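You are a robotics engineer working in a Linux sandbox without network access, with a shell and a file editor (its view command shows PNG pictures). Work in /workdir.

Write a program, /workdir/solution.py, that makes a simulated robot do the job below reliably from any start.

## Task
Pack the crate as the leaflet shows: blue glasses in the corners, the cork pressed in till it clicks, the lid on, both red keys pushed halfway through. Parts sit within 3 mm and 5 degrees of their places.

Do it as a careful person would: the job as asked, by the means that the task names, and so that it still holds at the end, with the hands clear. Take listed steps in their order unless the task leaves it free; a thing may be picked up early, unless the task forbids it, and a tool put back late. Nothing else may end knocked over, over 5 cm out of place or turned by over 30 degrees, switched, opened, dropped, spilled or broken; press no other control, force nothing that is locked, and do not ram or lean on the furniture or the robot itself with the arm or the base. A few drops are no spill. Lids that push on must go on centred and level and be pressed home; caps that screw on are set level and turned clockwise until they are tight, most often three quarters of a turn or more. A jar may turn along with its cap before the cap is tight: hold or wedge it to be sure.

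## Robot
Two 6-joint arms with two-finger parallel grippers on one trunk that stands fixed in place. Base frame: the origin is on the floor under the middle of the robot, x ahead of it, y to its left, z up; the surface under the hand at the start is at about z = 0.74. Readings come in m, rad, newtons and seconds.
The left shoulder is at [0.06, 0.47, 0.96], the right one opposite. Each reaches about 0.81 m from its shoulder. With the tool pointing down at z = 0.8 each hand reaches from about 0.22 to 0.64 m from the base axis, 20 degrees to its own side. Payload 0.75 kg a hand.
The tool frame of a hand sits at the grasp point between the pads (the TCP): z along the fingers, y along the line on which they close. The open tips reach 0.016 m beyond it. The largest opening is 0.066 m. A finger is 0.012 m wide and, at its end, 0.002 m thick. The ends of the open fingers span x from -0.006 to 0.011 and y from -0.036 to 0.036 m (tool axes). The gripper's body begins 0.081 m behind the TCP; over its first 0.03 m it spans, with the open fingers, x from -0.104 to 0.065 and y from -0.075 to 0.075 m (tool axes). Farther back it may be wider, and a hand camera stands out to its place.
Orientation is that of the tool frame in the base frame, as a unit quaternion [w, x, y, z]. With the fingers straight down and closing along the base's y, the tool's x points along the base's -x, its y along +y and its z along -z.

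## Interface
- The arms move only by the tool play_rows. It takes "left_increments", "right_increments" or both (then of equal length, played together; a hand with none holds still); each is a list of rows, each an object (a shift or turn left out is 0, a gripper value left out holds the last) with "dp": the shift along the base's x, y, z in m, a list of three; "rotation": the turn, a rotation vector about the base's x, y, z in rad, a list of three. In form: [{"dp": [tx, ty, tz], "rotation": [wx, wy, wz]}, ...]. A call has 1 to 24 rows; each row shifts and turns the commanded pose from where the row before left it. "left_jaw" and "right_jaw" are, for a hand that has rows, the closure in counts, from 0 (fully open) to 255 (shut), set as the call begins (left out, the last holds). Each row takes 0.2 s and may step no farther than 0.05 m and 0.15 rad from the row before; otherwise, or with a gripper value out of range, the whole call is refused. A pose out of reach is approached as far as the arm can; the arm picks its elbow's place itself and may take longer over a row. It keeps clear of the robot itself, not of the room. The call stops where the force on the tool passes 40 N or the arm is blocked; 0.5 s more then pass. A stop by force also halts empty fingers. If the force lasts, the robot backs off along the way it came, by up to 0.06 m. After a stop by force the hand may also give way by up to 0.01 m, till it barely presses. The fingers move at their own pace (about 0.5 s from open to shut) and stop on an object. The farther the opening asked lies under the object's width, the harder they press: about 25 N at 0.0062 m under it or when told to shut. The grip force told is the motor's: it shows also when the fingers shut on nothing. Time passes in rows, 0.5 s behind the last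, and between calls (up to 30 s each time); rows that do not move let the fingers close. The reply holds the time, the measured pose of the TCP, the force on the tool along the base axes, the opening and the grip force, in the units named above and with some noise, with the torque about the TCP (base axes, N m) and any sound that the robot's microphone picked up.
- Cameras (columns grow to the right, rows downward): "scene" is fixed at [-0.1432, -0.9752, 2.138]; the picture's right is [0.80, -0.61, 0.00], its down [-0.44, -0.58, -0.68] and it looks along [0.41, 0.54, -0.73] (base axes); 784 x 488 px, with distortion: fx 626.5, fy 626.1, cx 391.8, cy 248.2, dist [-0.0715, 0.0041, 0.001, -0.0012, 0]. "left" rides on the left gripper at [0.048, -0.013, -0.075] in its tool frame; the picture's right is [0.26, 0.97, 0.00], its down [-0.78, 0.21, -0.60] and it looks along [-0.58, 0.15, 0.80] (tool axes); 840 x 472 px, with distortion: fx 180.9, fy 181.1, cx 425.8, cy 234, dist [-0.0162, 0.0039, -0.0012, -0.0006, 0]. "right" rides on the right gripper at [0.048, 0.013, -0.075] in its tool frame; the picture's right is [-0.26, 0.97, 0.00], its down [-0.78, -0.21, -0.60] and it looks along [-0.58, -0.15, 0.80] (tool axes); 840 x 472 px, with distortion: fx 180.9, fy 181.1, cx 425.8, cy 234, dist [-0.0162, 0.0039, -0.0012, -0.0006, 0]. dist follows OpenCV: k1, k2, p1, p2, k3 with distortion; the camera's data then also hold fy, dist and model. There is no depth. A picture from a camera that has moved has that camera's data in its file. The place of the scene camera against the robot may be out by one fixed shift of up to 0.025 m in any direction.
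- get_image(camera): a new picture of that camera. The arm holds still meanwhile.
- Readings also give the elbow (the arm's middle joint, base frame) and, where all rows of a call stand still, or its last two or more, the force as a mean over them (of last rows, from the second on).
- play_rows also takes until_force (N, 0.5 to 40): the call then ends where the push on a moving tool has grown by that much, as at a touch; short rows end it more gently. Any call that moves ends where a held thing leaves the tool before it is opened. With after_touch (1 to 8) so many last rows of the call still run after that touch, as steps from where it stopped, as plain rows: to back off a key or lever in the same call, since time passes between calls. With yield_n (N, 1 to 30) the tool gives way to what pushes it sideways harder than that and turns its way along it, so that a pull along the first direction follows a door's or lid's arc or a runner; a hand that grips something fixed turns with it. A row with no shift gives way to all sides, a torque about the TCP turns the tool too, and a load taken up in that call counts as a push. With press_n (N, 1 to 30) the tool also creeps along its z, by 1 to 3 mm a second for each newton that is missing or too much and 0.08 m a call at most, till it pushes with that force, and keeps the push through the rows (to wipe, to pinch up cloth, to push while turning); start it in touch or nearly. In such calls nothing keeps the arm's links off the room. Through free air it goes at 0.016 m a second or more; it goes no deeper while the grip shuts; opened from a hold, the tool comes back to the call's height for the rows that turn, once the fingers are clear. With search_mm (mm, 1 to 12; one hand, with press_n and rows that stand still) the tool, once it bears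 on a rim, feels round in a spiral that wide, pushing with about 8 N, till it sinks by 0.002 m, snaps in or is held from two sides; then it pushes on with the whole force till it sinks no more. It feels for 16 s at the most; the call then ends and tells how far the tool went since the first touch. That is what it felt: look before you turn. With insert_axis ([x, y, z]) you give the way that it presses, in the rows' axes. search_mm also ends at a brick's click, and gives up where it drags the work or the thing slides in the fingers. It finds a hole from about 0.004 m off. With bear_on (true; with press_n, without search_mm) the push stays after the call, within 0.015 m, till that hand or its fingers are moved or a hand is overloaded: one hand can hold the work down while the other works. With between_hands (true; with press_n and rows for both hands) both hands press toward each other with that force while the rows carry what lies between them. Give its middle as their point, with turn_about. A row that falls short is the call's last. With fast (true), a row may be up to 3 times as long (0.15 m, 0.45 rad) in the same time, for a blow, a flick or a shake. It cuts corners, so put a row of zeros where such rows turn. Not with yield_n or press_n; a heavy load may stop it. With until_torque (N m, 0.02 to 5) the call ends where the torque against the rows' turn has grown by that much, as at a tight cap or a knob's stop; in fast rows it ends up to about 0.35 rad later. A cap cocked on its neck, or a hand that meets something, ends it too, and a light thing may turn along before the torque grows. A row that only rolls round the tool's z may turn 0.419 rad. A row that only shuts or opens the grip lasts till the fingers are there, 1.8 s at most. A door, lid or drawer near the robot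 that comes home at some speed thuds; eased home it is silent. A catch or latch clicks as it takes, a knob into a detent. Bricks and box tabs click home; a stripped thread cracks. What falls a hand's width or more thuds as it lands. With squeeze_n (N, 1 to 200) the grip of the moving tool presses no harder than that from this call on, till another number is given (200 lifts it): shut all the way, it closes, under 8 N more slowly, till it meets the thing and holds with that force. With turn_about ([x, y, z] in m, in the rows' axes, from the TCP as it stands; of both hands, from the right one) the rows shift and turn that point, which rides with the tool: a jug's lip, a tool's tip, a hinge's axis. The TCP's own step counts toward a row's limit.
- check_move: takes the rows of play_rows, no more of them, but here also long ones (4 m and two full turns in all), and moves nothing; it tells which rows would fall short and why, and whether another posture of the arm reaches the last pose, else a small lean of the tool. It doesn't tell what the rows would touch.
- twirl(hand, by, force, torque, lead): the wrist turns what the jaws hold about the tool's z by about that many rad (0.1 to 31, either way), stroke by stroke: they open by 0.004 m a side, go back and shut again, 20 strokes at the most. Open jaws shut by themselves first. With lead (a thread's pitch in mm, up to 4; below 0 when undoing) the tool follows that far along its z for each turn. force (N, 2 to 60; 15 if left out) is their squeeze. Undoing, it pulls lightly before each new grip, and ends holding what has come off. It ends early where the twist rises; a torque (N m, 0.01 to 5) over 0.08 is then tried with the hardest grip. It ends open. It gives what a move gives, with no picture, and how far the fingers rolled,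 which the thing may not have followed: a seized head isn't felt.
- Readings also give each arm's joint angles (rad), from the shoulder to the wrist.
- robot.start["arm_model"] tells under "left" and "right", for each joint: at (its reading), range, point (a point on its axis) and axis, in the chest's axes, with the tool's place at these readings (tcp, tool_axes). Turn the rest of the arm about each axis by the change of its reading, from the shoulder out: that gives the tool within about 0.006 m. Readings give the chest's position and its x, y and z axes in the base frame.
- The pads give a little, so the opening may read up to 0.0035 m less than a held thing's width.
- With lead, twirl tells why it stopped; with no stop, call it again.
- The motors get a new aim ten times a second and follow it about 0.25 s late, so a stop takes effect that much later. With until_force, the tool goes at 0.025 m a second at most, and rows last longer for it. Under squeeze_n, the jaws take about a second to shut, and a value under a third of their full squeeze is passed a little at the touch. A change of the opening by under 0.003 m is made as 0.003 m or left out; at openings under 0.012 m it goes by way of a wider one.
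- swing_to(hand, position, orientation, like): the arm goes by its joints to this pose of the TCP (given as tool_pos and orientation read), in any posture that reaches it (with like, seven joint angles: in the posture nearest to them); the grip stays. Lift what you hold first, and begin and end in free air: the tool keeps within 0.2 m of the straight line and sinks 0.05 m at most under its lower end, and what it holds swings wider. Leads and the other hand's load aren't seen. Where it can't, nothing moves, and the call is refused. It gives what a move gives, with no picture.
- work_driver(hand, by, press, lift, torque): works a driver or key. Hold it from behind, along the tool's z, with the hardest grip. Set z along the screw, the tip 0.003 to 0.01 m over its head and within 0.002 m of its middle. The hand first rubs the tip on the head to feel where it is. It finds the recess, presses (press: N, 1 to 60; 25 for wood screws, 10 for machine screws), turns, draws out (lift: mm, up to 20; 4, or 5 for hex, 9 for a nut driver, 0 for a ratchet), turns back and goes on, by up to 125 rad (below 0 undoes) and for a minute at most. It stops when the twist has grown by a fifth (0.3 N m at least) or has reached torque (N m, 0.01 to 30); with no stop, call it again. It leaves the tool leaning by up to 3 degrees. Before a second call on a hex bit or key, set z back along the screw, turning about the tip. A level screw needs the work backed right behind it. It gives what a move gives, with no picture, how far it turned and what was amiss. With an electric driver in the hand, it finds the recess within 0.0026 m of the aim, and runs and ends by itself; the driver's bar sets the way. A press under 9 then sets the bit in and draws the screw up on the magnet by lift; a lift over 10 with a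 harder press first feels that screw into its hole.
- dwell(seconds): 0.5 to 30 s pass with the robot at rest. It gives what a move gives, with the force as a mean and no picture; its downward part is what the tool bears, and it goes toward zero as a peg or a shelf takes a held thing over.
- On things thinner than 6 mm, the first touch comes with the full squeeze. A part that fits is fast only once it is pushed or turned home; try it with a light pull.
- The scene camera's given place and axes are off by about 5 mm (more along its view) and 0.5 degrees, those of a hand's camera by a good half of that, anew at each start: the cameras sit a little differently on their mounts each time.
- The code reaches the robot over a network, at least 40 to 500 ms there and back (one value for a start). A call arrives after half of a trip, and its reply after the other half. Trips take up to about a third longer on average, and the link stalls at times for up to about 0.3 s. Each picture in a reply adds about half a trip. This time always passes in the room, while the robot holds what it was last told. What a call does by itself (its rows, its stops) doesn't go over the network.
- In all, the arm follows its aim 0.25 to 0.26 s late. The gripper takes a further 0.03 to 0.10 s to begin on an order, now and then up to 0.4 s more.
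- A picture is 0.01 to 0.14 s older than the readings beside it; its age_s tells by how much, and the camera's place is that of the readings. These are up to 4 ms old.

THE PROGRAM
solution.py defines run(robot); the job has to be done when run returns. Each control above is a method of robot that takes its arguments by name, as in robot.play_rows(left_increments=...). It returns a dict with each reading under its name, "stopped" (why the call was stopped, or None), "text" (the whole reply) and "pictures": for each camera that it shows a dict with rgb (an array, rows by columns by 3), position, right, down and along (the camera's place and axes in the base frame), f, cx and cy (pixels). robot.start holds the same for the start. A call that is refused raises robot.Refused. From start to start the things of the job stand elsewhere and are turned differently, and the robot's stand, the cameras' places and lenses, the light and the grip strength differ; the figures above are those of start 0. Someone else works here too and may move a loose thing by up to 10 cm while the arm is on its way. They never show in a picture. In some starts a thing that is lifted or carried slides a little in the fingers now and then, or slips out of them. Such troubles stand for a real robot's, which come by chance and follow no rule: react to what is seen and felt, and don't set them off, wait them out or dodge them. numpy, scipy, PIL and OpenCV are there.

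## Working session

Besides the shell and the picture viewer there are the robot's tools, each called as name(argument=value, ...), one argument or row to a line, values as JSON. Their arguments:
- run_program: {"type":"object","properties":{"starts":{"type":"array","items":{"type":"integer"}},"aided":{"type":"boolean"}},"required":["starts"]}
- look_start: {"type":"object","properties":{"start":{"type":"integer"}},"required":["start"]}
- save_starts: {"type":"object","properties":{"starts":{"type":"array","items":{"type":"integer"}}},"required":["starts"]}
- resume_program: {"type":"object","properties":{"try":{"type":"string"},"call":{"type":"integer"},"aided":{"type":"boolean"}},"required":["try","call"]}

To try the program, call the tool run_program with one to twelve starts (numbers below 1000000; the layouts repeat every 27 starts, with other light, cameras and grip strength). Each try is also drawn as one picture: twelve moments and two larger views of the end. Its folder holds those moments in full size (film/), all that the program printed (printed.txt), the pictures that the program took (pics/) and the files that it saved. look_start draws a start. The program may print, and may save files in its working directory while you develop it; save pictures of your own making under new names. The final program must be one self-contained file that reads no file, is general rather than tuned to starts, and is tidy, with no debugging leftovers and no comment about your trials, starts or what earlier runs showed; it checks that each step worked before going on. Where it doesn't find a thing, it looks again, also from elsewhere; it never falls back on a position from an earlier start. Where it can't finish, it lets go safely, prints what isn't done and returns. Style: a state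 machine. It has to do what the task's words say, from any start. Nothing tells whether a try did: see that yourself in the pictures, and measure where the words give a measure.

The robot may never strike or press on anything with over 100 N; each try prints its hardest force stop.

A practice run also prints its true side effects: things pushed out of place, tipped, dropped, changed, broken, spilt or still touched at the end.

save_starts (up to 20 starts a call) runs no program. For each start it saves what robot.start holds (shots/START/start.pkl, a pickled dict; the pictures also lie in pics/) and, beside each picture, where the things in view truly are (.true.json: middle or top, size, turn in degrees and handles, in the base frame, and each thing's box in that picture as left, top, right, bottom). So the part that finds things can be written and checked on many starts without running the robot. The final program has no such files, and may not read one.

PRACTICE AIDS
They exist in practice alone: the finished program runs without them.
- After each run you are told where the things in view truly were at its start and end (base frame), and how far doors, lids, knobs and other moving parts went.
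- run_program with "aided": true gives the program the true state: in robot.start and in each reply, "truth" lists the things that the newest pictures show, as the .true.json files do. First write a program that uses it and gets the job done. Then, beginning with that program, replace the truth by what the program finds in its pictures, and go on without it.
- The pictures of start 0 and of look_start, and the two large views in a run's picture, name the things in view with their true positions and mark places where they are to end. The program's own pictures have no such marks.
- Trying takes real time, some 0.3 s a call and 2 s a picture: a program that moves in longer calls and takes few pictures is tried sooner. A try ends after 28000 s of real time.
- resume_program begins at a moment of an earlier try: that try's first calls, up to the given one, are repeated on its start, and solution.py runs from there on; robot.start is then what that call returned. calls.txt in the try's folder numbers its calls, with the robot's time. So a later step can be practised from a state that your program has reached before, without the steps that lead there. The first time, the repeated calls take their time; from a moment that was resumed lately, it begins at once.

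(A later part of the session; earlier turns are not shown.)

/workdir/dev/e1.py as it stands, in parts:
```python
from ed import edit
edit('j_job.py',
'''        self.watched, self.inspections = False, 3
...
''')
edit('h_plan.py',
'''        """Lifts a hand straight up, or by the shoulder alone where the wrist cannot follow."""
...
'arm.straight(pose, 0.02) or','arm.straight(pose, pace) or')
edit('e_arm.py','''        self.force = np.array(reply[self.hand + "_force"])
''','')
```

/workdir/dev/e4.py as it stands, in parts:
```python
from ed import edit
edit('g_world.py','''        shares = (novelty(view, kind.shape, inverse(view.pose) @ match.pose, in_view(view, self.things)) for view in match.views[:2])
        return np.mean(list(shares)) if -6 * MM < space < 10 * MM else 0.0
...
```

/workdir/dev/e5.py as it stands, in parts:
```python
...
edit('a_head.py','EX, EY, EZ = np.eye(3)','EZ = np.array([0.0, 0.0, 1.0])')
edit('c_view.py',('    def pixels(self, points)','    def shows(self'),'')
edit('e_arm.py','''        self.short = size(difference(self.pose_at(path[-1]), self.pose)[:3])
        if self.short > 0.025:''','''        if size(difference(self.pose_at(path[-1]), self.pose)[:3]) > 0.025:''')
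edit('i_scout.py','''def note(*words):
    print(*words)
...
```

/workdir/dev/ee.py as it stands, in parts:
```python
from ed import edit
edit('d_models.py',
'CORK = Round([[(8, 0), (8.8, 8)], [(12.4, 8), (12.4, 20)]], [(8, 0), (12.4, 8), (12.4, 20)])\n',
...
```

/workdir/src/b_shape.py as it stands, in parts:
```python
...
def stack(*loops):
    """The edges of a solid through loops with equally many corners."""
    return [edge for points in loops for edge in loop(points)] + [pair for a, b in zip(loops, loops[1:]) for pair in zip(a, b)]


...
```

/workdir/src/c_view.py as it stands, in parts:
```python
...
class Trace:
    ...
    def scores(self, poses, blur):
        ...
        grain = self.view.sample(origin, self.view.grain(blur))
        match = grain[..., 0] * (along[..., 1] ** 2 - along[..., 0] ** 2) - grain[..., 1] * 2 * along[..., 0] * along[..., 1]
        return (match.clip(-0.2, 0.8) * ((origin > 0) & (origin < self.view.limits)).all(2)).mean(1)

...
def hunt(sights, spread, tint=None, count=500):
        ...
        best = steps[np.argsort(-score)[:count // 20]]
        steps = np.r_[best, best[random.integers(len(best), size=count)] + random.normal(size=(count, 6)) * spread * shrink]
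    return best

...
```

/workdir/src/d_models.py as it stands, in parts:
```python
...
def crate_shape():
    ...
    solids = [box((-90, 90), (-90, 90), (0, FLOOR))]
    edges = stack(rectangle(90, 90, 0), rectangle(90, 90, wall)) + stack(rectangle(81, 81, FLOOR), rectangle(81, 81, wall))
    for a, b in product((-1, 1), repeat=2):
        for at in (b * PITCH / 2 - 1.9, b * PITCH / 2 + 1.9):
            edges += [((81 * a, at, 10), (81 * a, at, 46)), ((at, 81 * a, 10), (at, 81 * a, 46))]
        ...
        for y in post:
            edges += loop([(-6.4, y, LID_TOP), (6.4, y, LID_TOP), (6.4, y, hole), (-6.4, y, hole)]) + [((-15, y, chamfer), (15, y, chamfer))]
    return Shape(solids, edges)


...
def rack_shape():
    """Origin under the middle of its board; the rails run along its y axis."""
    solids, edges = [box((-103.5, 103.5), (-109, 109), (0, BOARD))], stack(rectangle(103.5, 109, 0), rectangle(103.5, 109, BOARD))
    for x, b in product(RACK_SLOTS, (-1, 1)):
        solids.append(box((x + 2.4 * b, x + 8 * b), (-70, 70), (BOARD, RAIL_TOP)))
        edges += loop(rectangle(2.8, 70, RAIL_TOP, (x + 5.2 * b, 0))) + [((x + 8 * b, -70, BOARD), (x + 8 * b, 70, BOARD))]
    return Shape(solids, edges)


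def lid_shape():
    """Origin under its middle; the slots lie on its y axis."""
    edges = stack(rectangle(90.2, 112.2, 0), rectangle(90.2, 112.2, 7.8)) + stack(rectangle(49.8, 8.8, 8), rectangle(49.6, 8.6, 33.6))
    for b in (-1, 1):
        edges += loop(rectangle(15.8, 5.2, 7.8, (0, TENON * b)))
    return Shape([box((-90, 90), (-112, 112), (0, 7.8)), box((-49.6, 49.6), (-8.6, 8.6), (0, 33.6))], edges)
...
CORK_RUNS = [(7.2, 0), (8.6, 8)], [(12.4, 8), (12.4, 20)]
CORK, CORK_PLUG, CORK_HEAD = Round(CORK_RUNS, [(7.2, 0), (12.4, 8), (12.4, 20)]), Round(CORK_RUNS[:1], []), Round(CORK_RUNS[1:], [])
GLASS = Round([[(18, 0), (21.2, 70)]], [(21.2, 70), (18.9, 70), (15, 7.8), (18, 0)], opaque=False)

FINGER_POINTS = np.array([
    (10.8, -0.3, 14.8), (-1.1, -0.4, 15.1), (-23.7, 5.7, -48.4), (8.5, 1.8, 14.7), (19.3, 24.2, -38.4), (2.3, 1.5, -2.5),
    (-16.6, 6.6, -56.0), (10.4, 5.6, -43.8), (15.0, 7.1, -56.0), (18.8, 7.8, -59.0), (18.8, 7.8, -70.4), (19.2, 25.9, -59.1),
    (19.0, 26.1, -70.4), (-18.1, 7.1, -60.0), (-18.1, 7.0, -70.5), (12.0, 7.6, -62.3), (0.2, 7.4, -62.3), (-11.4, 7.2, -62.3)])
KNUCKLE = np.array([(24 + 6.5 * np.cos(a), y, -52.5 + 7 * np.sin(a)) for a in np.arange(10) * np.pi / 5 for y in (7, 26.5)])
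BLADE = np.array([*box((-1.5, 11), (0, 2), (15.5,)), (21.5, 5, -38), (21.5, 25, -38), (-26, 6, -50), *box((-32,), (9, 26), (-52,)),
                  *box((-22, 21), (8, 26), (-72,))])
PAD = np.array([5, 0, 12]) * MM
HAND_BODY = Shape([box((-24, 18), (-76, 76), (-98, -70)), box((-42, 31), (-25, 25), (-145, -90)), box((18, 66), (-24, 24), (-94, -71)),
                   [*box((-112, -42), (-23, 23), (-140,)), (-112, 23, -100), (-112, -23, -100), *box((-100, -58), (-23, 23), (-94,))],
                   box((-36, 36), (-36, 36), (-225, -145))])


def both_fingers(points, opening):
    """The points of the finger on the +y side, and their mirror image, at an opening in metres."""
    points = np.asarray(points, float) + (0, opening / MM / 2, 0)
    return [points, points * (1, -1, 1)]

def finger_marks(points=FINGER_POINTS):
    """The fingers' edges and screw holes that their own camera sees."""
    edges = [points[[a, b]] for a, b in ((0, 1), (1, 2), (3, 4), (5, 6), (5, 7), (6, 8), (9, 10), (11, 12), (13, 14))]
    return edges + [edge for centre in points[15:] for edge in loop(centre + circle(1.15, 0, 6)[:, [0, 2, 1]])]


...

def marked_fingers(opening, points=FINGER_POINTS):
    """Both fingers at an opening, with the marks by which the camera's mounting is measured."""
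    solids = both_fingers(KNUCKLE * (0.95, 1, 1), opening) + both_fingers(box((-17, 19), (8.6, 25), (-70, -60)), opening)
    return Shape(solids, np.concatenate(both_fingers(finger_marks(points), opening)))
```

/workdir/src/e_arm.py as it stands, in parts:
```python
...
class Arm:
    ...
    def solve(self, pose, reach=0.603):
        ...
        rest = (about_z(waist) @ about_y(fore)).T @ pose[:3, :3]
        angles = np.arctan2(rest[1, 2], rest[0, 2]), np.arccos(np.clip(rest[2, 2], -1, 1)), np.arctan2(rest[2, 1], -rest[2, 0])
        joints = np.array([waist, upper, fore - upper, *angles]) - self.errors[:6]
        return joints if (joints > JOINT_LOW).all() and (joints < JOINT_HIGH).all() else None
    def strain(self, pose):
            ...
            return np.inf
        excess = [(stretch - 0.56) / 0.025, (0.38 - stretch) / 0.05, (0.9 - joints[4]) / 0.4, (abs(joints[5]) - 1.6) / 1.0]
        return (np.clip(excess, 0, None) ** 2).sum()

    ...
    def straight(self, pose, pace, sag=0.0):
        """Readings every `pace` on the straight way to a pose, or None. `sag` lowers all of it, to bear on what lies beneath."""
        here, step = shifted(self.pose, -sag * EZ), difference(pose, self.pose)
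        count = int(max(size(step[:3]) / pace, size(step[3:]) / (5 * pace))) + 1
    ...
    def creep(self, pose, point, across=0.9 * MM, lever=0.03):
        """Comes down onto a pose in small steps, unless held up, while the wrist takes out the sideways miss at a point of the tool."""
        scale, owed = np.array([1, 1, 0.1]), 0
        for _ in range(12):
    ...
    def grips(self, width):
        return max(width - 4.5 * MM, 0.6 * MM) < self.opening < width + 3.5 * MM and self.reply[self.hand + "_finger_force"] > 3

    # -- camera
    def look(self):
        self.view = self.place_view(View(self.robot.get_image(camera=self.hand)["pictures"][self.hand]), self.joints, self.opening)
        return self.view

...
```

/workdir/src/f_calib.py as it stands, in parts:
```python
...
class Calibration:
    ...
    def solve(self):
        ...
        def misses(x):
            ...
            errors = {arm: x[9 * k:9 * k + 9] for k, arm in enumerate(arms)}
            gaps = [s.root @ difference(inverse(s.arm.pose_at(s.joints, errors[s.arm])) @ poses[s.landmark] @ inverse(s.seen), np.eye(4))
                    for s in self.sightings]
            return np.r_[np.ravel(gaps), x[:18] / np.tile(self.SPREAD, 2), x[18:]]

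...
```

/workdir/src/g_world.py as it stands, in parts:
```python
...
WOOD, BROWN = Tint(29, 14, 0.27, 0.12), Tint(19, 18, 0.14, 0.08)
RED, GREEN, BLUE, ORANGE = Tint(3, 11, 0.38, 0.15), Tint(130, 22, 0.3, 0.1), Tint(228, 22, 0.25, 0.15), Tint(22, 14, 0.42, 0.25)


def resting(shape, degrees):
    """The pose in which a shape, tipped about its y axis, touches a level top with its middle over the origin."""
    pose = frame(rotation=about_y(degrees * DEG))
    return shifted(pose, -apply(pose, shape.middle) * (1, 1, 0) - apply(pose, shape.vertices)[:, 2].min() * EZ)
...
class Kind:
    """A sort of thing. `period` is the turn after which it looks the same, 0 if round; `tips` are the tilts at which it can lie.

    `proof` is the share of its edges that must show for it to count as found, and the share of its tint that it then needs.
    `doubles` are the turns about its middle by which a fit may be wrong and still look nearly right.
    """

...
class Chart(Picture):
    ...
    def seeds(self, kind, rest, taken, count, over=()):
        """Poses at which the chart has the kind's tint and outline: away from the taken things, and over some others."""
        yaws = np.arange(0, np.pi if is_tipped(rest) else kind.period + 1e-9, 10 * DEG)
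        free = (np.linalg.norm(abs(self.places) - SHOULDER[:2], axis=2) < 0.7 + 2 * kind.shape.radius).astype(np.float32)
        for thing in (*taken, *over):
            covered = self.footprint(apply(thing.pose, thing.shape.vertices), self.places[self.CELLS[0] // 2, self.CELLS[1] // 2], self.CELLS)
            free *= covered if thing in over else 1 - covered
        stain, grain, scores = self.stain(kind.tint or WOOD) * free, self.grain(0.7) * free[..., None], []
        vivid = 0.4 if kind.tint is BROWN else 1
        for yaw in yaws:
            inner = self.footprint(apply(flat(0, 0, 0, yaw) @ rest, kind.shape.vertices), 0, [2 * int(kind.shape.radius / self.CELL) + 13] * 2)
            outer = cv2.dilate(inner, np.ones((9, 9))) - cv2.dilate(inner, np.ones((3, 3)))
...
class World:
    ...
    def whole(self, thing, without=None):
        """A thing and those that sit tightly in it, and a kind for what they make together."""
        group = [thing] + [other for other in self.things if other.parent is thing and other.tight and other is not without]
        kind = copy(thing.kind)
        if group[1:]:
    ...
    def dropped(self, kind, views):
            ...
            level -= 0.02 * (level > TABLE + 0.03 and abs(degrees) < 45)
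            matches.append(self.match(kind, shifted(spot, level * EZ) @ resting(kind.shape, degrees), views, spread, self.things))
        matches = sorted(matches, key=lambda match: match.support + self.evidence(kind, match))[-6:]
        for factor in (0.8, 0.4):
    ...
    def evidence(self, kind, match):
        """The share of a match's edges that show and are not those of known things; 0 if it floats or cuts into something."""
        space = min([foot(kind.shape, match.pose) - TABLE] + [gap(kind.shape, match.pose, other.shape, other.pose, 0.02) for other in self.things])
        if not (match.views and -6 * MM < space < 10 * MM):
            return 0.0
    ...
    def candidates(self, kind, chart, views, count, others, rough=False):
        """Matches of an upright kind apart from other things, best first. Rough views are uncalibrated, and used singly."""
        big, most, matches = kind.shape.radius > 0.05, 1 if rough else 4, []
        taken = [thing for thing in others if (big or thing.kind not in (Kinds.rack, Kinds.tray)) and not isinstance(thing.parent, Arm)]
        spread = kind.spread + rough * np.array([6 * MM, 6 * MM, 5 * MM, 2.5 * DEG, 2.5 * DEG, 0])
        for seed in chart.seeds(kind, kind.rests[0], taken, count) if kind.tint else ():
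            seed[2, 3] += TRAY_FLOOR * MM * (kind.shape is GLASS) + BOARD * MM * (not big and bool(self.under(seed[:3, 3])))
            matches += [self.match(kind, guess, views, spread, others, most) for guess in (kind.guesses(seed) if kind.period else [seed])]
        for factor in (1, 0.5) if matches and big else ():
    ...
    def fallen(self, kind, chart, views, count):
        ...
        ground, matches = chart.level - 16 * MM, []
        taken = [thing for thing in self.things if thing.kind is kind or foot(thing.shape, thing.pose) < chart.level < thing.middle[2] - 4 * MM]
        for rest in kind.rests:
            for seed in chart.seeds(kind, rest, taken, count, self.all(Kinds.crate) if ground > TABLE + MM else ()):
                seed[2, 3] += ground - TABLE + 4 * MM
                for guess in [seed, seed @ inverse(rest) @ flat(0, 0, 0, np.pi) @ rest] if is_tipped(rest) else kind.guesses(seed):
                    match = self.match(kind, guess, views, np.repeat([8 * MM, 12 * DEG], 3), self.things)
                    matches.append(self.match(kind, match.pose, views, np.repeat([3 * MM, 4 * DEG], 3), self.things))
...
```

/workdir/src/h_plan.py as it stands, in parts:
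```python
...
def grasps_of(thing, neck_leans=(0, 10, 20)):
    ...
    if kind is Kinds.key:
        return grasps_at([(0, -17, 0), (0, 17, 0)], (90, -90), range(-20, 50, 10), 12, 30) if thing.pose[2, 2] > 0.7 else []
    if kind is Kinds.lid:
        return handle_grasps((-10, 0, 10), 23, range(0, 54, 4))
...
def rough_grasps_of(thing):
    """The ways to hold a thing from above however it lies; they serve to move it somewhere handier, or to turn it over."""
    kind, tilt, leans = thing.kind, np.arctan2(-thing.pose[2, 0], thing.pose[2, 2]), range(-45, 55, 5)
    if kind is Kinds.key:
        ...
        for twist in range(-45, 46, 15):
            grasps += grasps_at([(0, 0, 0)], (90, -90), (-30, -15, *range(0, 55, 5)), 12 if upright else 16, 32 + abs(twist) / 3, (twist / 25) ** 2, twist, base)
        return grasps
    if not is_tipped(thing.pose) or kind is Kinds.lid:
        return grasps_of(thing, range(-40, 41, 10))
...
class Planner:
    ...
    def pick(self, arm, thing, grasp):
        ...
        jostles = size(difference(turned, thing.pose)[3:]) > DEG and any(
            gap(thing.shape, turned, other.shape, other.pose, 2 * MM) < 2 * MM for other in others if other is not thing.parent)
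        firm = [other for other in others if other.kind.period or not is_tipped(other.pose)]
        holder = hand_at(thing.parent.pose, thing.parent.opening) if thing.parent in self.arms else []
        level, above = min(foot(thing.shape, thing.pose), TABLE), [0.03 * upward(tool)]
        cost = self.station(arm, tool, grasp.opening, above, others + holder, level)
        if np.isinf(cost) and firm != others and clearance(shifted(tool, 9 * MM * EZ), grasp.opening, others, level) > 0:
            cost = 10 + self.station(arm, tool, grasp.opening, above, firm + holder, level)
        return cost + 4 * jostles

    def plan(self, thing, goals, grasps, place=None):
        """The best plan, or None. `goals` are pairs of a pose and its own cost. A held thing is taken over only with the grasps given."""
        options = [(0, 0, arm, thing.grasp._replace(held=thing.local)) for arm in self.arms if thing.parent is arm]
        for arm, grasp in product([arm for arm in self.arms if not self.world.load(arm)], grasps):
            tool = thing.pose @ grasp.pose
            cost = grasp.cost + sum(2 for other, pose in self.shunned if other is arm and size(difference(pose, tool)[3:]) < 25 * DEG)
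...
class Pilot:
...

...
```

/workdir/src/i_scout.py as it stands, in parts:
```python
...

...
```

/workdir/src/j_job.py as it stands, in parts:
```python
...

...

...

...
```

```bash
cd /workdir; python build.py; cp solution.py bak/before_wrap.py; cp -r src bak/src_before_wrap; cd dev; cat > e2.py <<'E'
from ed import edit
edit('b_shape.py',
'''    return [edge for points in loops for edge in loop(points)] + [pair for a, b in zip(loops, loops[1:]) for pair in zip(a, b)]
''','''    uprights = [pair for a, b in zip(loops, loops[1:]) for pair in zip(a, b)]
    return [edge for points in loops for edge in loop(points)] + uprights
''')
edit('c_view.py',
'''        match = grain[..., 0] * (along[..., 1] ** 2 - along[..., 0] ** 2) - grain[..., 1] * 2 * along[..., 0] * along[..., 1]
''','''        right, down = along[..., 0], along[..., 1]
        match = grain[..., 0] * (down**2 - right**2) - grain[..., 1] * 2 * right * down
''',
'''        steps = np.r_[best, best[random.integers(len(best), size=count)] + random.normal(size=(count, 6)) * spread * shrink]
''','''        drawn = best[random.integers(len(best), size=count)]
        steps = np.r_[best, drawn + random.normal(size=(count, 6)) * spread * shrink]
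''')
edit('d_models.py',
'''    edges = stack(rectangle(90, 90, 0), rectangle(90, 90, wall)) + stack(rectangle(81, 81, FLOOR), rectangle(81, 81, wall))
''','''    edges = stack(rectangle(90, 90, 0), rectangle(90, 90, wall))
    edges += stack(rectangle(81, 81, FLOOR), rectangle(81, 81, wall))
''',
'''            edges += loop([(-6.4, y, LID_TOP), (6.4, y, LID_TOP), (6.4, y, hole), (-6.4, y, hole)]) + [((-15, y, chamfer), (15, y, chamfer))]
''','''            edges += loop([(-6.4, y, LID_TOP), (6.4, y, LID_TOP), (6.4, y, hole), (-6.4, y, hole)])
            edges += [((-15, y, chamfer), (15, y, chamfer))]
''',
'''    solids, edges = [box((-103.5, 103.5), (-109, 109), (0, BOARD))], stack(rectangle(103.5, 109, 0), rectangle(103.5, 109, BOARD))
''','''    solids = [box((-103.5, 103.5), (-109, 109), (0, BOARD))]
    edges = stack(rectangle(103.5, 109, 0), rectangle(103.5, 109, BOARD))
''',
'''        edges += loop(rectangle(2.8, 70, RAIL_TOP, (x + 5.2 * b, 0))) + [((x + 8 * b, -70, BOARD), (x + 8 * b, 70, BOARD))]
''','''        edges += loop(rectangle(2.8, 70, RAIL_TOP, (x + 5.2 * b, 0)))
        edges += [((x + 8 * b, -70, BOARD), (x + 8 * b, 70, BOARD))]
''',
'''    edges = stack(rectangle(90.2, 112.2, 0), rectangle(90.2, 112.2, 7.8)) + stack(rectangle(49.8, 8.8, 8), rectangle(49.6, 8.6, 33.6))
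''','''    edges = stack(rectangle(90.2, 112.2, 0), rectangle(90.2, 112.2, 7.8))
    edges += stack(rectangle(49.8, 8.8, 8), rectangle(49.6, 8.6, 33.6))
''',
('CORK, CORK_PLUG, CORK_HEAD = ','GLASS = Round('),
'''CORK = Round(CORK_RUNS, [(7.2, 0), (12.4, 8), (12.4, 20)])
CORK_PLUG, CORK_HEAD = Round(CORK_RUNS[:1], []), Round(CORK_RUNS[1:], [])
''',
('FINGER_POINTS = np.array([','KNUCKLE = '),
'''FINGER_POINTS = np.array([
    (10.8, -0.3, 14.8), (-1.1, -0.4, 15.1), (-23.7, 5.7, -48.4), (8.5, 1.8, 14.7), (19.3, 24.2, -38.4),
    (2.3, 1.5, -2.5), (-16.6, 6.6, -56.0), (10.4, 5.6, -43.8), (15.0, 7.1, -56.0), (18.8, 7.8, -59.0),
    (18.8, 7.8, -70.4), (19.2, 25.9, -59.1), (19.0, 26.1, -70.4), (-18.1, 7.1, -60.0), (-18.1, 7.0, -70.5),
    (12.0, 7.6, -62.3), (0.2, 7.4, -62.3), (-11.4, 7.2, -62.3)])
''',
('BLADE = np.array(','PAD = '),
'''BLADE = np.array([*box((-1.5, 11), (0, 2), (15.5,)), (21.5, 5, -38), (21.5, 25, -38), (-26, 6, -50),
                  *box((-32,), (9, 26), (-52,)), *box((-22, 21), (8, 26), (-72,))])
''',
('HAND_BODY = Shape(','\n\ndef both_fingers'),
'''HAND_BODY = Shape([
    box((-24, 18), (-76, 76), (-98, -70)), box((-42, 31), (-25, 25), (-145, -90)), box((18, 66), (-24, 24), (-94, -71)),
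    [*box((-112, -42), (-23, 23), (-140,)), *box((-112,), (23, -23), (-100,)), *box((-100, -58), (-23, 23), (-94,))],
    box((-36, 36), (-36, 36), (-225, -145))])
''',
'''    solids = both_fingers(KNUCKLE * (0.95, 1, 1), opening) + both_fingers(box((-17, 19), (8.6, 25), (-70, -60)), opening)
''','''    solids = both_fingers(KNUCKLE * (0.95, 1, 1), opening)
    solids += both_fingers(box((-17, 19), (8.6, 25), (-70, -60)), opening)
''',
'''def finger_marks(points=FINGER_POINTS):
    """The fingers' edges and screw holes that their own camera sees."""
    edges = [points[[a, b]] for a, b in ((0, 1), (1, 2), (3, 4), (5, 6), (5, 7), (6, 8), (9, 10), (11, 12), (13, 14))]
    return edges + [edge for centre in points[15:] for edge in loop(centre + circle(1.15, 0, 6)[:, [0, 2, 1]])]
''','''def finger_marks():
    """The fingers' edges and screw holes that their own camera sees."""
    pairs = [[0, 1], [1, 2], [3, 4], [5, 6], [5, 7], [6, 8], [9, 10], [11, 12], [13, 14]]
    holes = [edge for centre in FINGER_POINTS[15:] for edge in loop(centre + circle(1.15, 0, 6)[:, [0, 2, 1]])]
    return [*FINGER_POINTS[pairs], *holes]
''',
'def marked_fingers(opening, points=FINGER_POINTS):','def marked_fingers(opening):',
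'finger_marks(points), opening','finger_marks(), opening')
edit('e_arm.py',
'''        angles = np.arctan2(rest[1, 2], rest[0, 2]), np.arccos(np.clip(rest[2, 2], -1, 1)), np.arctan2(rest[2, 1], -rest[2, 0])
''','''        angles = np.arctan2(rest[1, 2], rest[0, 2]), tilt_of(rest), np.arctan2(rest[2, 1], -rest[2, 0])
''',
'''        excess = [(stretch - 0.56) / 0.025, (0.38 - stretch) / 0.05, (0.9 - joints[4]) / 0.4, (abs(joints[5]) - 1.6) / 1.0]
''','''        excess = [(stretch - 0.56) / 0.025, (0.38 - stretch) / 0.05, (0.9 - joints[4]) / 0.4, abs(joints[5]) - 1.6]
''',
'''        return max(width - 4.5 * MM, 0.6 * MM) < self.opening < width + 3.5 * MM and self.reply[self.hand + "_finger_force"] > 3
''','''        squeezing = self.reply[self.hand + "_finger_force"] > 3
        return squeezing and max(width - 4.5 * MM, 0.6 * MM) < self.opening < width + 3.5 * MM
''',
'''        self.view = self.place_view(View(self.robot.get_image(camera=self.hand)["pictures"][self.hand]), self.joints, self.opening)
''','''        picture = self.robot.get_image(camera=self.hand)["pictures"][self.hand]
        self.view = self.place_view(View(picture), self.joints, self.opening)
''',
'''        """Readings every `pace` on the straight way to a pose, or None. `sag` lowers all of it, to bear on what lies beneath."""
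''','''        """Readings every `pace` on the straight way to a pose, or None. `sag` lowers it, to bear on what is beneath."""
''',
'''        """Comes down onto a pose in small steps, unless held up, while the wrist takes out the sideways miss at a point of the tool."""
''','''        """Comes down onto a pose in small steps, unless held up; the wrist takes out the sideways miss at a point."""
''')
edit('f_calib.py',
'''            gaps = [s.root @ difference(inverse(s.arm.pose_at(s.joints, errors[s.arm])) @ poses[s.landmark] @ inverse(s.seen), np.eye(4))
                    for s in self.sightings]
''','''            gaps = [root @ difference(inverse(arm.pose_at(joints, errors[arm])) @ poses[k] @ inverse(seen), np.eye(4))
                    for arm, joints, seen, root, k in self.sightings]
''')
edit('g_world.py',
('RED, GREEN, BLUE, ORANGE = ','\n\ndef resting'),
'''RED, GREEN = Tint(3, 11, 0.38, 0.15), Tint(130, 22, 0.3, 0.1)
BLUE, ORANGE = Tint(228, 22, 0.25, 0.15), Tint(22, 14, 0.42, 0.25)
''',
('    """A sort of thing. `period`','    `doubles` are'),
'''    """A sort of thing.

    `period` is the turn after which it looks the same, 0 if round; `tips` are the tilts at which it can lie.
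    `proof` is the share of its edges that must show for it to count as found, and the share of its tint then needed.
''',
'''        """Poses at which the chart has the kind's tint and outline: away from the taken things, and over some others."""
''','''        """Poses at which the chart has the kind's tint and outline: off the taken things, and over some others."""
''',
'''        free = (np.linalg.norm(abs(self.places) - SHOULDER[:2], axis=2) < 0.7 + 2 * kind.shape.radius).astype(np.float32)
''','''        ranges = np.linalg.norm(abs(self.places) - SHOULDER[:2], axis=2)
        free, middle = (ranges < 0.7 + 2 * kind.shape.radius).astype(np.float32), np.array(self.CELLS) // 2
''',
'''self.places[self.CELLS[0] // 2, self.CELLS[1] // 2], self.CELLS)''','''self.places[tuple(middle)], self.CELLS)''',
'''        vivid = 0.4 if kind.tint is BROWN else 1
''','''        vivid, width = 0.4 if kind.tint is BROWN else 1, 2 * int(kind.shape.radius / self.CELL) + 13
''',
'''0, [2 * int(kind.shape.radius / self.CELL) + 13] * 2)''','''0, [width] * 2)''',
'''        group = [thing] + [other for other in self.things if other.parent is thing and other.tight and other is not without]
''','''        group = [thing] + [other for other in self.apart_from(without) if other.parent is thing and other.tight]
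''',
'''            matches.append(self.match(kind, shifted(spot, level * EZ) @ resting(kind.shape, degrees), views, spread, self.things))
''','''            guess = shifted(spot, level * EZ) @ resting(kind.shape, degrees)
            matches.append(self.match(kind, guess, views, spread, self.things))
''',
'''        """The share of a match's edges that show and are not those of known things; 0 if it floats or cuts into something."""
        space = min([foot(kind.shape, match.pose) - TABLE] + [gap(kind.shape, match.pose, other.shape, other.pose, 0.02) for other in self.things])
''','''        """The share of a match's edges that show and are its own; 0 if it floats or cuts into a known thing."""
        gaps = [gap(kind.shape, match.pose, other.shape, other.pose, 0.02) for other in self.things]
        space = min(foot(kind.shape, match.pose) - TABLE, *gaps)
''',
'''        """Matches of an upright kind apart from other things, best first. Rough views are uncalibrated, and used singly."""
''','''        """Matches of an upright kind apart from other things, best first. Rough views are uncalibrated: used singly."""
''',
'''        taken = [thing for thing in others if (big or thing.kind not in (Kinds.rack, Kinds.tray)) and not isinstance(thing.parent, Arm)]
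''','''        taken = [thing for thing in others
                 if (big or thing.kind not in (Kinds.rack, Kinds.tray)) and not isinstance(thing.parent, Arm)]
''',
'''            seed[2, 3] += TRAY_FLOOR * MM * (kind.shape is GLASS) + BOARD * MM * (not big and bool(self.under(seed[:3, 3])))
''','''            on_board = not big and bool(self.under(seed[:3, 3]))
            seed[2, 3] += TRAY_FLOOR * MM * (kind.shape is GLASS) + BOARD * MM * on_board
''',
'''        taken = [thing for thing in self.things if thing.kind is kind or foot(thing.shape, thing.pose) < chart.level < thing.middle[2] - 4 * MM]
''','''        taken = [thing for thing in self.things
                 if thing.kind is kind or foot(thing.shape, thing.pose) < chart.level < thing.middle[2] - 4 * MM]
''',
'''                for guess in [seed, seed @ inverse(rest) @ flat(0, 0, 0, np.pi) @ rest] if is_tipped(rest) else kind.guesses(seed):
''','''                end_for_end = seed @ inverse(rest) @ flat(0, 0, 0, np.pi) @ rest
                for guess in [seed, end_for_end] if is_tipped(rest) else kind.guesses(seed):
''')
edit('h_plan.py',
'''        return grasps_at([(0, -17, 0), (0, 17, 0)], (90, -90), range(-20, 50, 10), 12, 30) if thing.pose[2, 2] > 0.7 else []
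''','''        ends = [(0, -17, 0), (0, 17, 0)] if thing.pose[2, 2] > 0.7 else []
        return grasps_at(ends, (90, -90), range(-20, 50, 10), 12, 30)
''',
'''    """The ways to hold a thing from above however it lies; they serve to move it somewhere handier, or to turn it over."""
''','''    """The ways to hold a thing from above however it lies, to move it somewhere handier or to turn it over."""
''',
'''            grasps += grasps_at([(0, 0, 0)], (90, -90), (-30, -15, *range(0, 55, 5)), 12 if upright else 16, 32 + abs(twist) / 3, (twist / 25) ** 2, twist, base)
''','''            grasps += grasps_at([(0, 0, 0)], (90, -90), (-30, -15, *range(0, 55, 5)), 12 if upright else 16,
                                32 + abs(twist) / 3, (twist / 25) ** 2, twist, base)
''',
'''            gap(thing.shape, turned, other.shape, other.pose, 2 * MM) < 2 * MM for other in others if other is not thing.parent)
''','''            gap(thing.shape, turned, other.shape, other.pose, 2 * MM) < 2 * MM
            for other in others if other is not thing.parent)
''',
'''        if np.isinf(cost) and firm != others and clearance(shifted(tool, 9 * MM * EZ), grasp.opening, others, level) > 0:
            cost = 10 + self.station(arm, tool, grasp.opening, above, firm + holder, level)
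''','''        if np.isinf(cost) and firm != others:
            if clearance(shifted(tool, 9 * MM * EZ), grasp.opening, others, level) > 0:
                cost = 10 + self.station(arm, tool, grasp.opening, above, firm + holder, level)
''',
'''        """The best plan, or None. `goals` are pairs of a pose and its own cost. A held thing is taken over only with the grasps given."""
''','''        """The best plan, or None.

        `goals` are pairs of a pose and its own cost. A held thing is taken over only with the grasps given.
        """
''',
'''            cost = grasp.cost + sum(2 for other, pose in self.shunned if other is arm and size(difference(pose, tool)[3:]) < 25 * DEG)
''','''            failures = sum(other is arm and size(difference(pose, tool)[3:]) < 25 * DEG for other, pose in self.shunned)
            cost = grasp.cost + 2 * failures
''',
'''            sound = np.flatnonzero((ends[:, 2, 2] < -0.4) & (abs(ends[:, 2, 1]) < np.where(poses[:, 2, 3] > CRUISE, 0.8, 0.3)))
''','''            level = abs(ends[:, 2, 1]) < np.where(poses[:, 2, 3] > CRUISE, 0.8, 0.3)
            sound = np.flatnonzero(level & (ends[:, 2, 2] < -0.4))
''',
'''        """Lifts a hand straight up, or by the shoulder alone where the wrist cannot follow; slowly where it reaches far."""
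''','''        """Lifts a hand straight up, slowly if it reaches far; by the shoulder alone where the wrist cannot follow."""
''',
'''            pose = frame(target - axes @ (arm.mount[:3, 3] + factor * distance * unit(np.array([-0.1, np.tan(aside), 1]))), axes)
''','''            sight = factor * distance * unit(np.array([-0.1, np.tan(aside), 1]))
            pose = frame(target - axes @ (arm.mount[:3, 3] + sight), axes)
''',
'''        best = None
        for lean, factor''','''        least, best = np.inf, None
        for lean, factor''',
'''            if cost < (best[0] if best else np.inf) and self.lowest(arm, pose) > CRUISE and self.room(arm, pose, 0.03) >= 0.03:
                best = cost, pose
        return best and best[1]
''','''            if cost < least and self.lowest(arm, pose) > CRUISE and self.room(arm, pose, 0.03) >= 0.03:
                least, best = cost, pose
        return best
''',
'''            if value > 0 and min(gap(*part, *obstacle, 0.035) for part in self.parts(arm, tool) for obstacle in busy) >= 0.035:
''','''            gaps = (gap(*part, *obstacle, 0.035) for part in self.parts(arm, tool) for obstacle in busy)
            if value > 0 and min(gaps) >= 0.035:
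''')
edit('i_scout.py',
'''        """Measures both arms' errors against the crate, and enters the crate, the rack and the leaflet. Gives the views."""
''','''        """Measures both arms' errors against the crate; enters the crate, the rack and the leaflet. Gives the views."""
''',
'''        """Enters things of a kind where the matches are convincing, as long as the places lack some. Less will do at a hinted pose."""
''','''        """Enters convincing matches as things, as long as the places lack some. Less will do at a hinted pose."""
''',
'''        """Checks the things that the views should show; forgets those that have gone, and finds the crate and the rack anew."""
''','''        """Checks the things that the views should show; forgets those that have gone, but seeks the crate and rack."""
''',
'''            hints = [crate.pose @ places[0].pose] * (places[0].kind is kind) + [rack.pose @ slot for other, slot in RACKED if other is kind]
''','''            hints = [crate.pose @ places[0].pose] if places[0].kind is kind else []
            hints += [rack.pose @ slot for other, slot in RACKED if other is kind]
''',
'''                self.enter(kind, places, self.world.candidates(kind, chart, views, count + 4 + 2 * self.effort, self.world.things))
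''','''                tries = count + 4 + 2 * self.effort
                self.enter(kind, places, self.world.candidates(kind, chart, views, tries, self.world.things))
''',
'''            self.enter(kind, places, [match for chart in charts for match in self.world.fallen(kind, chart, views, count + 2 + self.effort)])
''','''            tries = count + 2 + self.effort
            matches = [match for chart in charts for match in self.world.fallen(kind, chart, views, tries)]
            self.enter(kind, places, matches)
''',
'''        """Fits a thing and the crate at once. Gives the crate's pose as the first view has it, or None if the thing does not show."""
''','''        """Fits a thing and the crate at once.

        Gives the crate's pose as the first view has it, or None if the thing does not show.
        """
''',
'''        apart, together = np.r_[start[:6], each[0], each[0] - each[-1]], np.r_[start[:6], hunt(its, shift, None, 150)[0], start[12:]]
        spreads = np.r_[1.5 * spread, 1.5 * shift, shift]
        fits = [Fit(scene, spreads, x).refine((3, 2)) for x in (start, hunted(apart, np.array([0.7, 0.5, 0.6, 0.3, 0.15, 0.2])), hunted(together, 1))]
''','''        apart = hunted(np.r_[start[:6], each[0], each[0] - each[-1]], np.array([0.7, 0.5, 0.6, 0.3, 0.15, 0.2]))
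        together = hunted(np.r_[start[:6], hunt(its, shift, None, 150)[0], start[12:]], 1)
        fits = [Fit(scene, np.r_[1.5 * spread, 1.5 * shift, shift], x).refine((3, 2)) for x in (start, apart, together)]
''')
edit('j_job.py',
'''        self.settling = {arm: np.zeros(3) for arm in self.arms}  # how far, in the tool's axes, a glass ends from where it is aimed
''','''        self.settling = {arm: np.zeros(3) for arm in self.arms}  # how far a glass ends from its aim, in the tool's axes
''',
'''        plan = size(difference(WORK_SPOT, here)[:2]) > 0.025 and self.planner.plan(self.crate, [(WORK_SPOT, 0)], sliding_grasps_of(self.crate))
''','''        away = size(difference(WORK_SPOT, here)[:2]) > 0.025
        plan = away and self.planner.plan(self.crate, [(WORK_SPOT, 0)], sliding_grasps_of(self.crate))
''',
'''        return self.planner.plan(thing, goals, grasps_of(thing) if thing.parent not in self.arms or thing.grasp.edgewise else [], place)
''','''        grasps = grasps_of(thing) if thing.parent not in self.arms or thing.grasp.edgewise else []
        return self.planner.plan(thing, goals, grasps, place)
''',
'''            if room > thing.shape.radius + 0.02 and not self.in_the_way(self.way, flat(x, y) @ thing.kind.rests[0], thing.shape):
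''','''            standing = flat(x, y) @ thing.kind.rests[0]
            if room > thing.shape.radius + 0.02 and not self.in_the_way(self.way, standing, thing.shape):
''',
'''        """Goals at free spots. The thing comes to rest as in the first pose, also from the others; `outlook` plans what follows."""
        kind, lying, goals = thing.kind, is_tipped(poses[0]), []
        for (cost, x, y), yaw in product(self.free_spots(thing), np.arange(0, (2 * np.pi if lying else kind.period or 1e-3) - 1e-6, 30 * DEG)):
''','''        """Goals at free spots. The thing comes to rest as in the first pose, also from the others.

        `outlook` plans what follows.
        """
        kind, lying, goals = thing.kind, is_tipped(poses[0]), []
        yaws = np.arange(0, (2 * np.pi if lying else kind.period or 1e-3) - 1e-6, 30 * DEG)
        for (cost, x, y), yaw in product(self.free_spots(thing), yaws):
''',
'''        """A plan to put a thing at a free spot: upright and handy for a place if that can be done, else on its side and handy for that.
''','''        """A plan to put a thing at a free spot: upright and handy for a place, or else lying and handy for that.
''',
'''        upright = OFFERS if tipped and kind.tight and place else self.landings(
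            thing, [resting(kind.shape, degrees) for degrees in tilts], place and (lambda: self.plan_place(thing, place)))
''','''        poses = [resting(kind.shape, degrees) for degrees in tilts]
        outlook = place and (lambda: self.plan_place(thing, place))
        upright = OFFERS if tipped and kind.tight and place else self.landings(thing, poses, outlook)
''',
'''        goals = []
        for aside, yaw in product(np.arange(-40, 41, 20) * DEG, np.arange(-24, 25, 12) * DEG if thing.kind is Kinds.lid else [0]):
            goal = shifted(thing.pose @ flat(0, 0, 0, yaw), -step / np.cos(aside) * about_z(arm.heading(thing.middle) + aside)[:, 0])
''','''        goals, yaws = [], np.arange(-24, 25, 12) * DEG if thing.kind is Kinds.lid else [0]
        for aside, yaw in product(np.arange(-40, 41, 20) * DEG, yaws):
            shift = -step / np.cos(aside) * about_z(arm.heading(thing.middle) + aside)[:, 0]
            goal = shifted(thing.pose @ flat(0, 0, 0, yaw), shift)
''',
'''                arm.line(shifted(arm.pose, (size(entry) - depth - self.to_go()) * unit(entry)), 0.003, free=False, sag=2 * MM * attempt)
''','''                onward = (size(entry) - depth - self.to_go()) * unit(entry)
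                arm.line(shifted(arm.pose, onward), 0.003, free=False, sag=2 * MM * attempt)
''',
'''            if self.to_go() < size(entry) - depth + 4 * MM and size(difference(thing.local, before)[3:]) < (1.5 if upright else 6) * DEG:
''','''            turned = size(difference(thing.local, before)[3:])
            if self.to_go() < size(entry) - depth + 4 * MM and turned < (1.5 if upright else 6) * DEG:
''',
'''            return self.scout.compare(thing, views, frame(thing.middle), np.r_[shift, shift, height, [tilt] * 3]) is not None
''','''            doubts = np.r_[shift, shift, height, [tilt] * 3]
            return self.scout.compare(thing, views, frame(thing.middle), doubts) is not None
''')
E
python e2.py && python wrap.py go > /tmp/wrap.txt; sed -n '/---- left/,$p' /tmp/wrap.txt; cd ..; python build.py; python dev/unused.py | tail -5; grep -n "marked_fingers\|finger_marks" dev/*.py | grep -v "^dev/e[0-9]" | cut -c1-100 | head -3; python -m pyflakes solution.py 2>&1 | head -3
```

```text
---- left
once: ['numpy']
outline {'eye'}
undefined set()
attrs never read set()
2360 lines; >120: 0 >140: 0
dev/c2.py:8:        ims.append(overlay(own[0],[(marked_fingers(arm.opening),nudge(f.x)if 0 else inve
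dev/t10.py:24:        arm,vs,x=e; w=arm.opening; S=marked_fingers(w,V); pose=lambda x:inverse(arm.mo
dev/t10.py:27:        Es=[np.concatenate(both_fingers(finger_marks(V+d.reshape(-1,3)*.02),w))*MM for
python3.13: No module named pyflakes
```

```bash
cd /workdir/dev; cat > eq.py <<'E'
"""python eq.py file run: replays a recorded run through a plain build; saves the calls' arguments"""
import sys,os,glob,json,pickle,importlib.util,cv2,numpy as np
from spy import readspy
cv2.setNumThreads(1)
spec=importlib.util.spec_from_file_location('m',sys.argv[1]); m=importlib.util.module_from_spec(spec); spec.loader.exec_module(m)
d='/workdir/runs/'+sys.argv[2]; L=[l for l in readspy(d) if l[0]!='note']
pics=[p for p in sorted(glob.glob(d+'/pics/*.png'),key=lambda p:int(os.path.basename(p).split('_')[0])) if not os.path.basename(p).startswith('000')]
class End(BaseException): pass
class R:
    class Refused(Exception): pass
    start=L[0][2]; n=0; p=0; calls=[]
    def __getattr__(s,name):
        def call(**k):
            s.n+=1; s.calls.append((name,k))
            if s.n>=len(L) or L[s.n][0]!=name: raise End
            r=dict(L[s.n][2]); r.pop('truth',None)
            if name=='get_image':
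                j=json.load(open(pics[s.p][:-4]+'.json')); j['rgb']=cv2.imread(pics[s.p])[:,:,::-1].copy(); s.p+=1; r['pictures']={k['camera']:j}
            return r
        return call
r=R()
try: m.run(r)
except End: pass
print(sys.argv[1:],r.n,'of',len(L)-1); pickle.dump(r.calls,open('/tmp/eq_%s_%s.pkl'%(os.path.basename(sys.argv[1]),sys.argv[2]),'wb'))
E
export OMP_NUM_THREADS=1 OPENBLAS_NUM_THREADS=1
for s in 186 196; do python eq.py ../bak/before_wrap.py 023_start$s & python eq.py ../solution.py 023_start$s; wait; done
python - <<'E'
import pickle,numpy as np
def flat(x):
    if isinstance(x,dict): return [v for k in sorted(x) for v in flat(x[k])]
    if isinstance(x,(list,tuple)): return [v for y in x for v in flat(y)]
    return [] if isinstance(x,str) else [float(x)]
for s in(186,196):
    a,b=(pickle.load(open(f'/tmp/eq_{f}.py_023_start{s}.pkl','rb')) for f in('before_wrap','solution'))
    w=[np.abs(np.array(flat(x))-flat(y)).max(initial=0) if len(flat(x))==len(flat(y)) else 9 for x,y in zip(a,b)]
    print(s,len(a),len(b),max(w),int(np.argmax(w)))
E
```

```text
trouble: the flask is not where it was
trouble: the right arm fell short
['../bak/before_wrap.py', '023_start186'] 723 of 722
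trouble: the flask is not where it was
trouble: the right arm fell short
['../solution.py', '023_start186'] 723 of 722
['../bak/before_wrap.py', '023_start196'] 716 of 716
['../solution.py', '023_start196'] 716 of 716
186 723 723 0.0 0
196 716 716 0.0 0
```

```bash
cd /workdir; cp -r src bak/src_ctx11_wrapped; python build.py dev/x3.py
```

```text
(no output)
```

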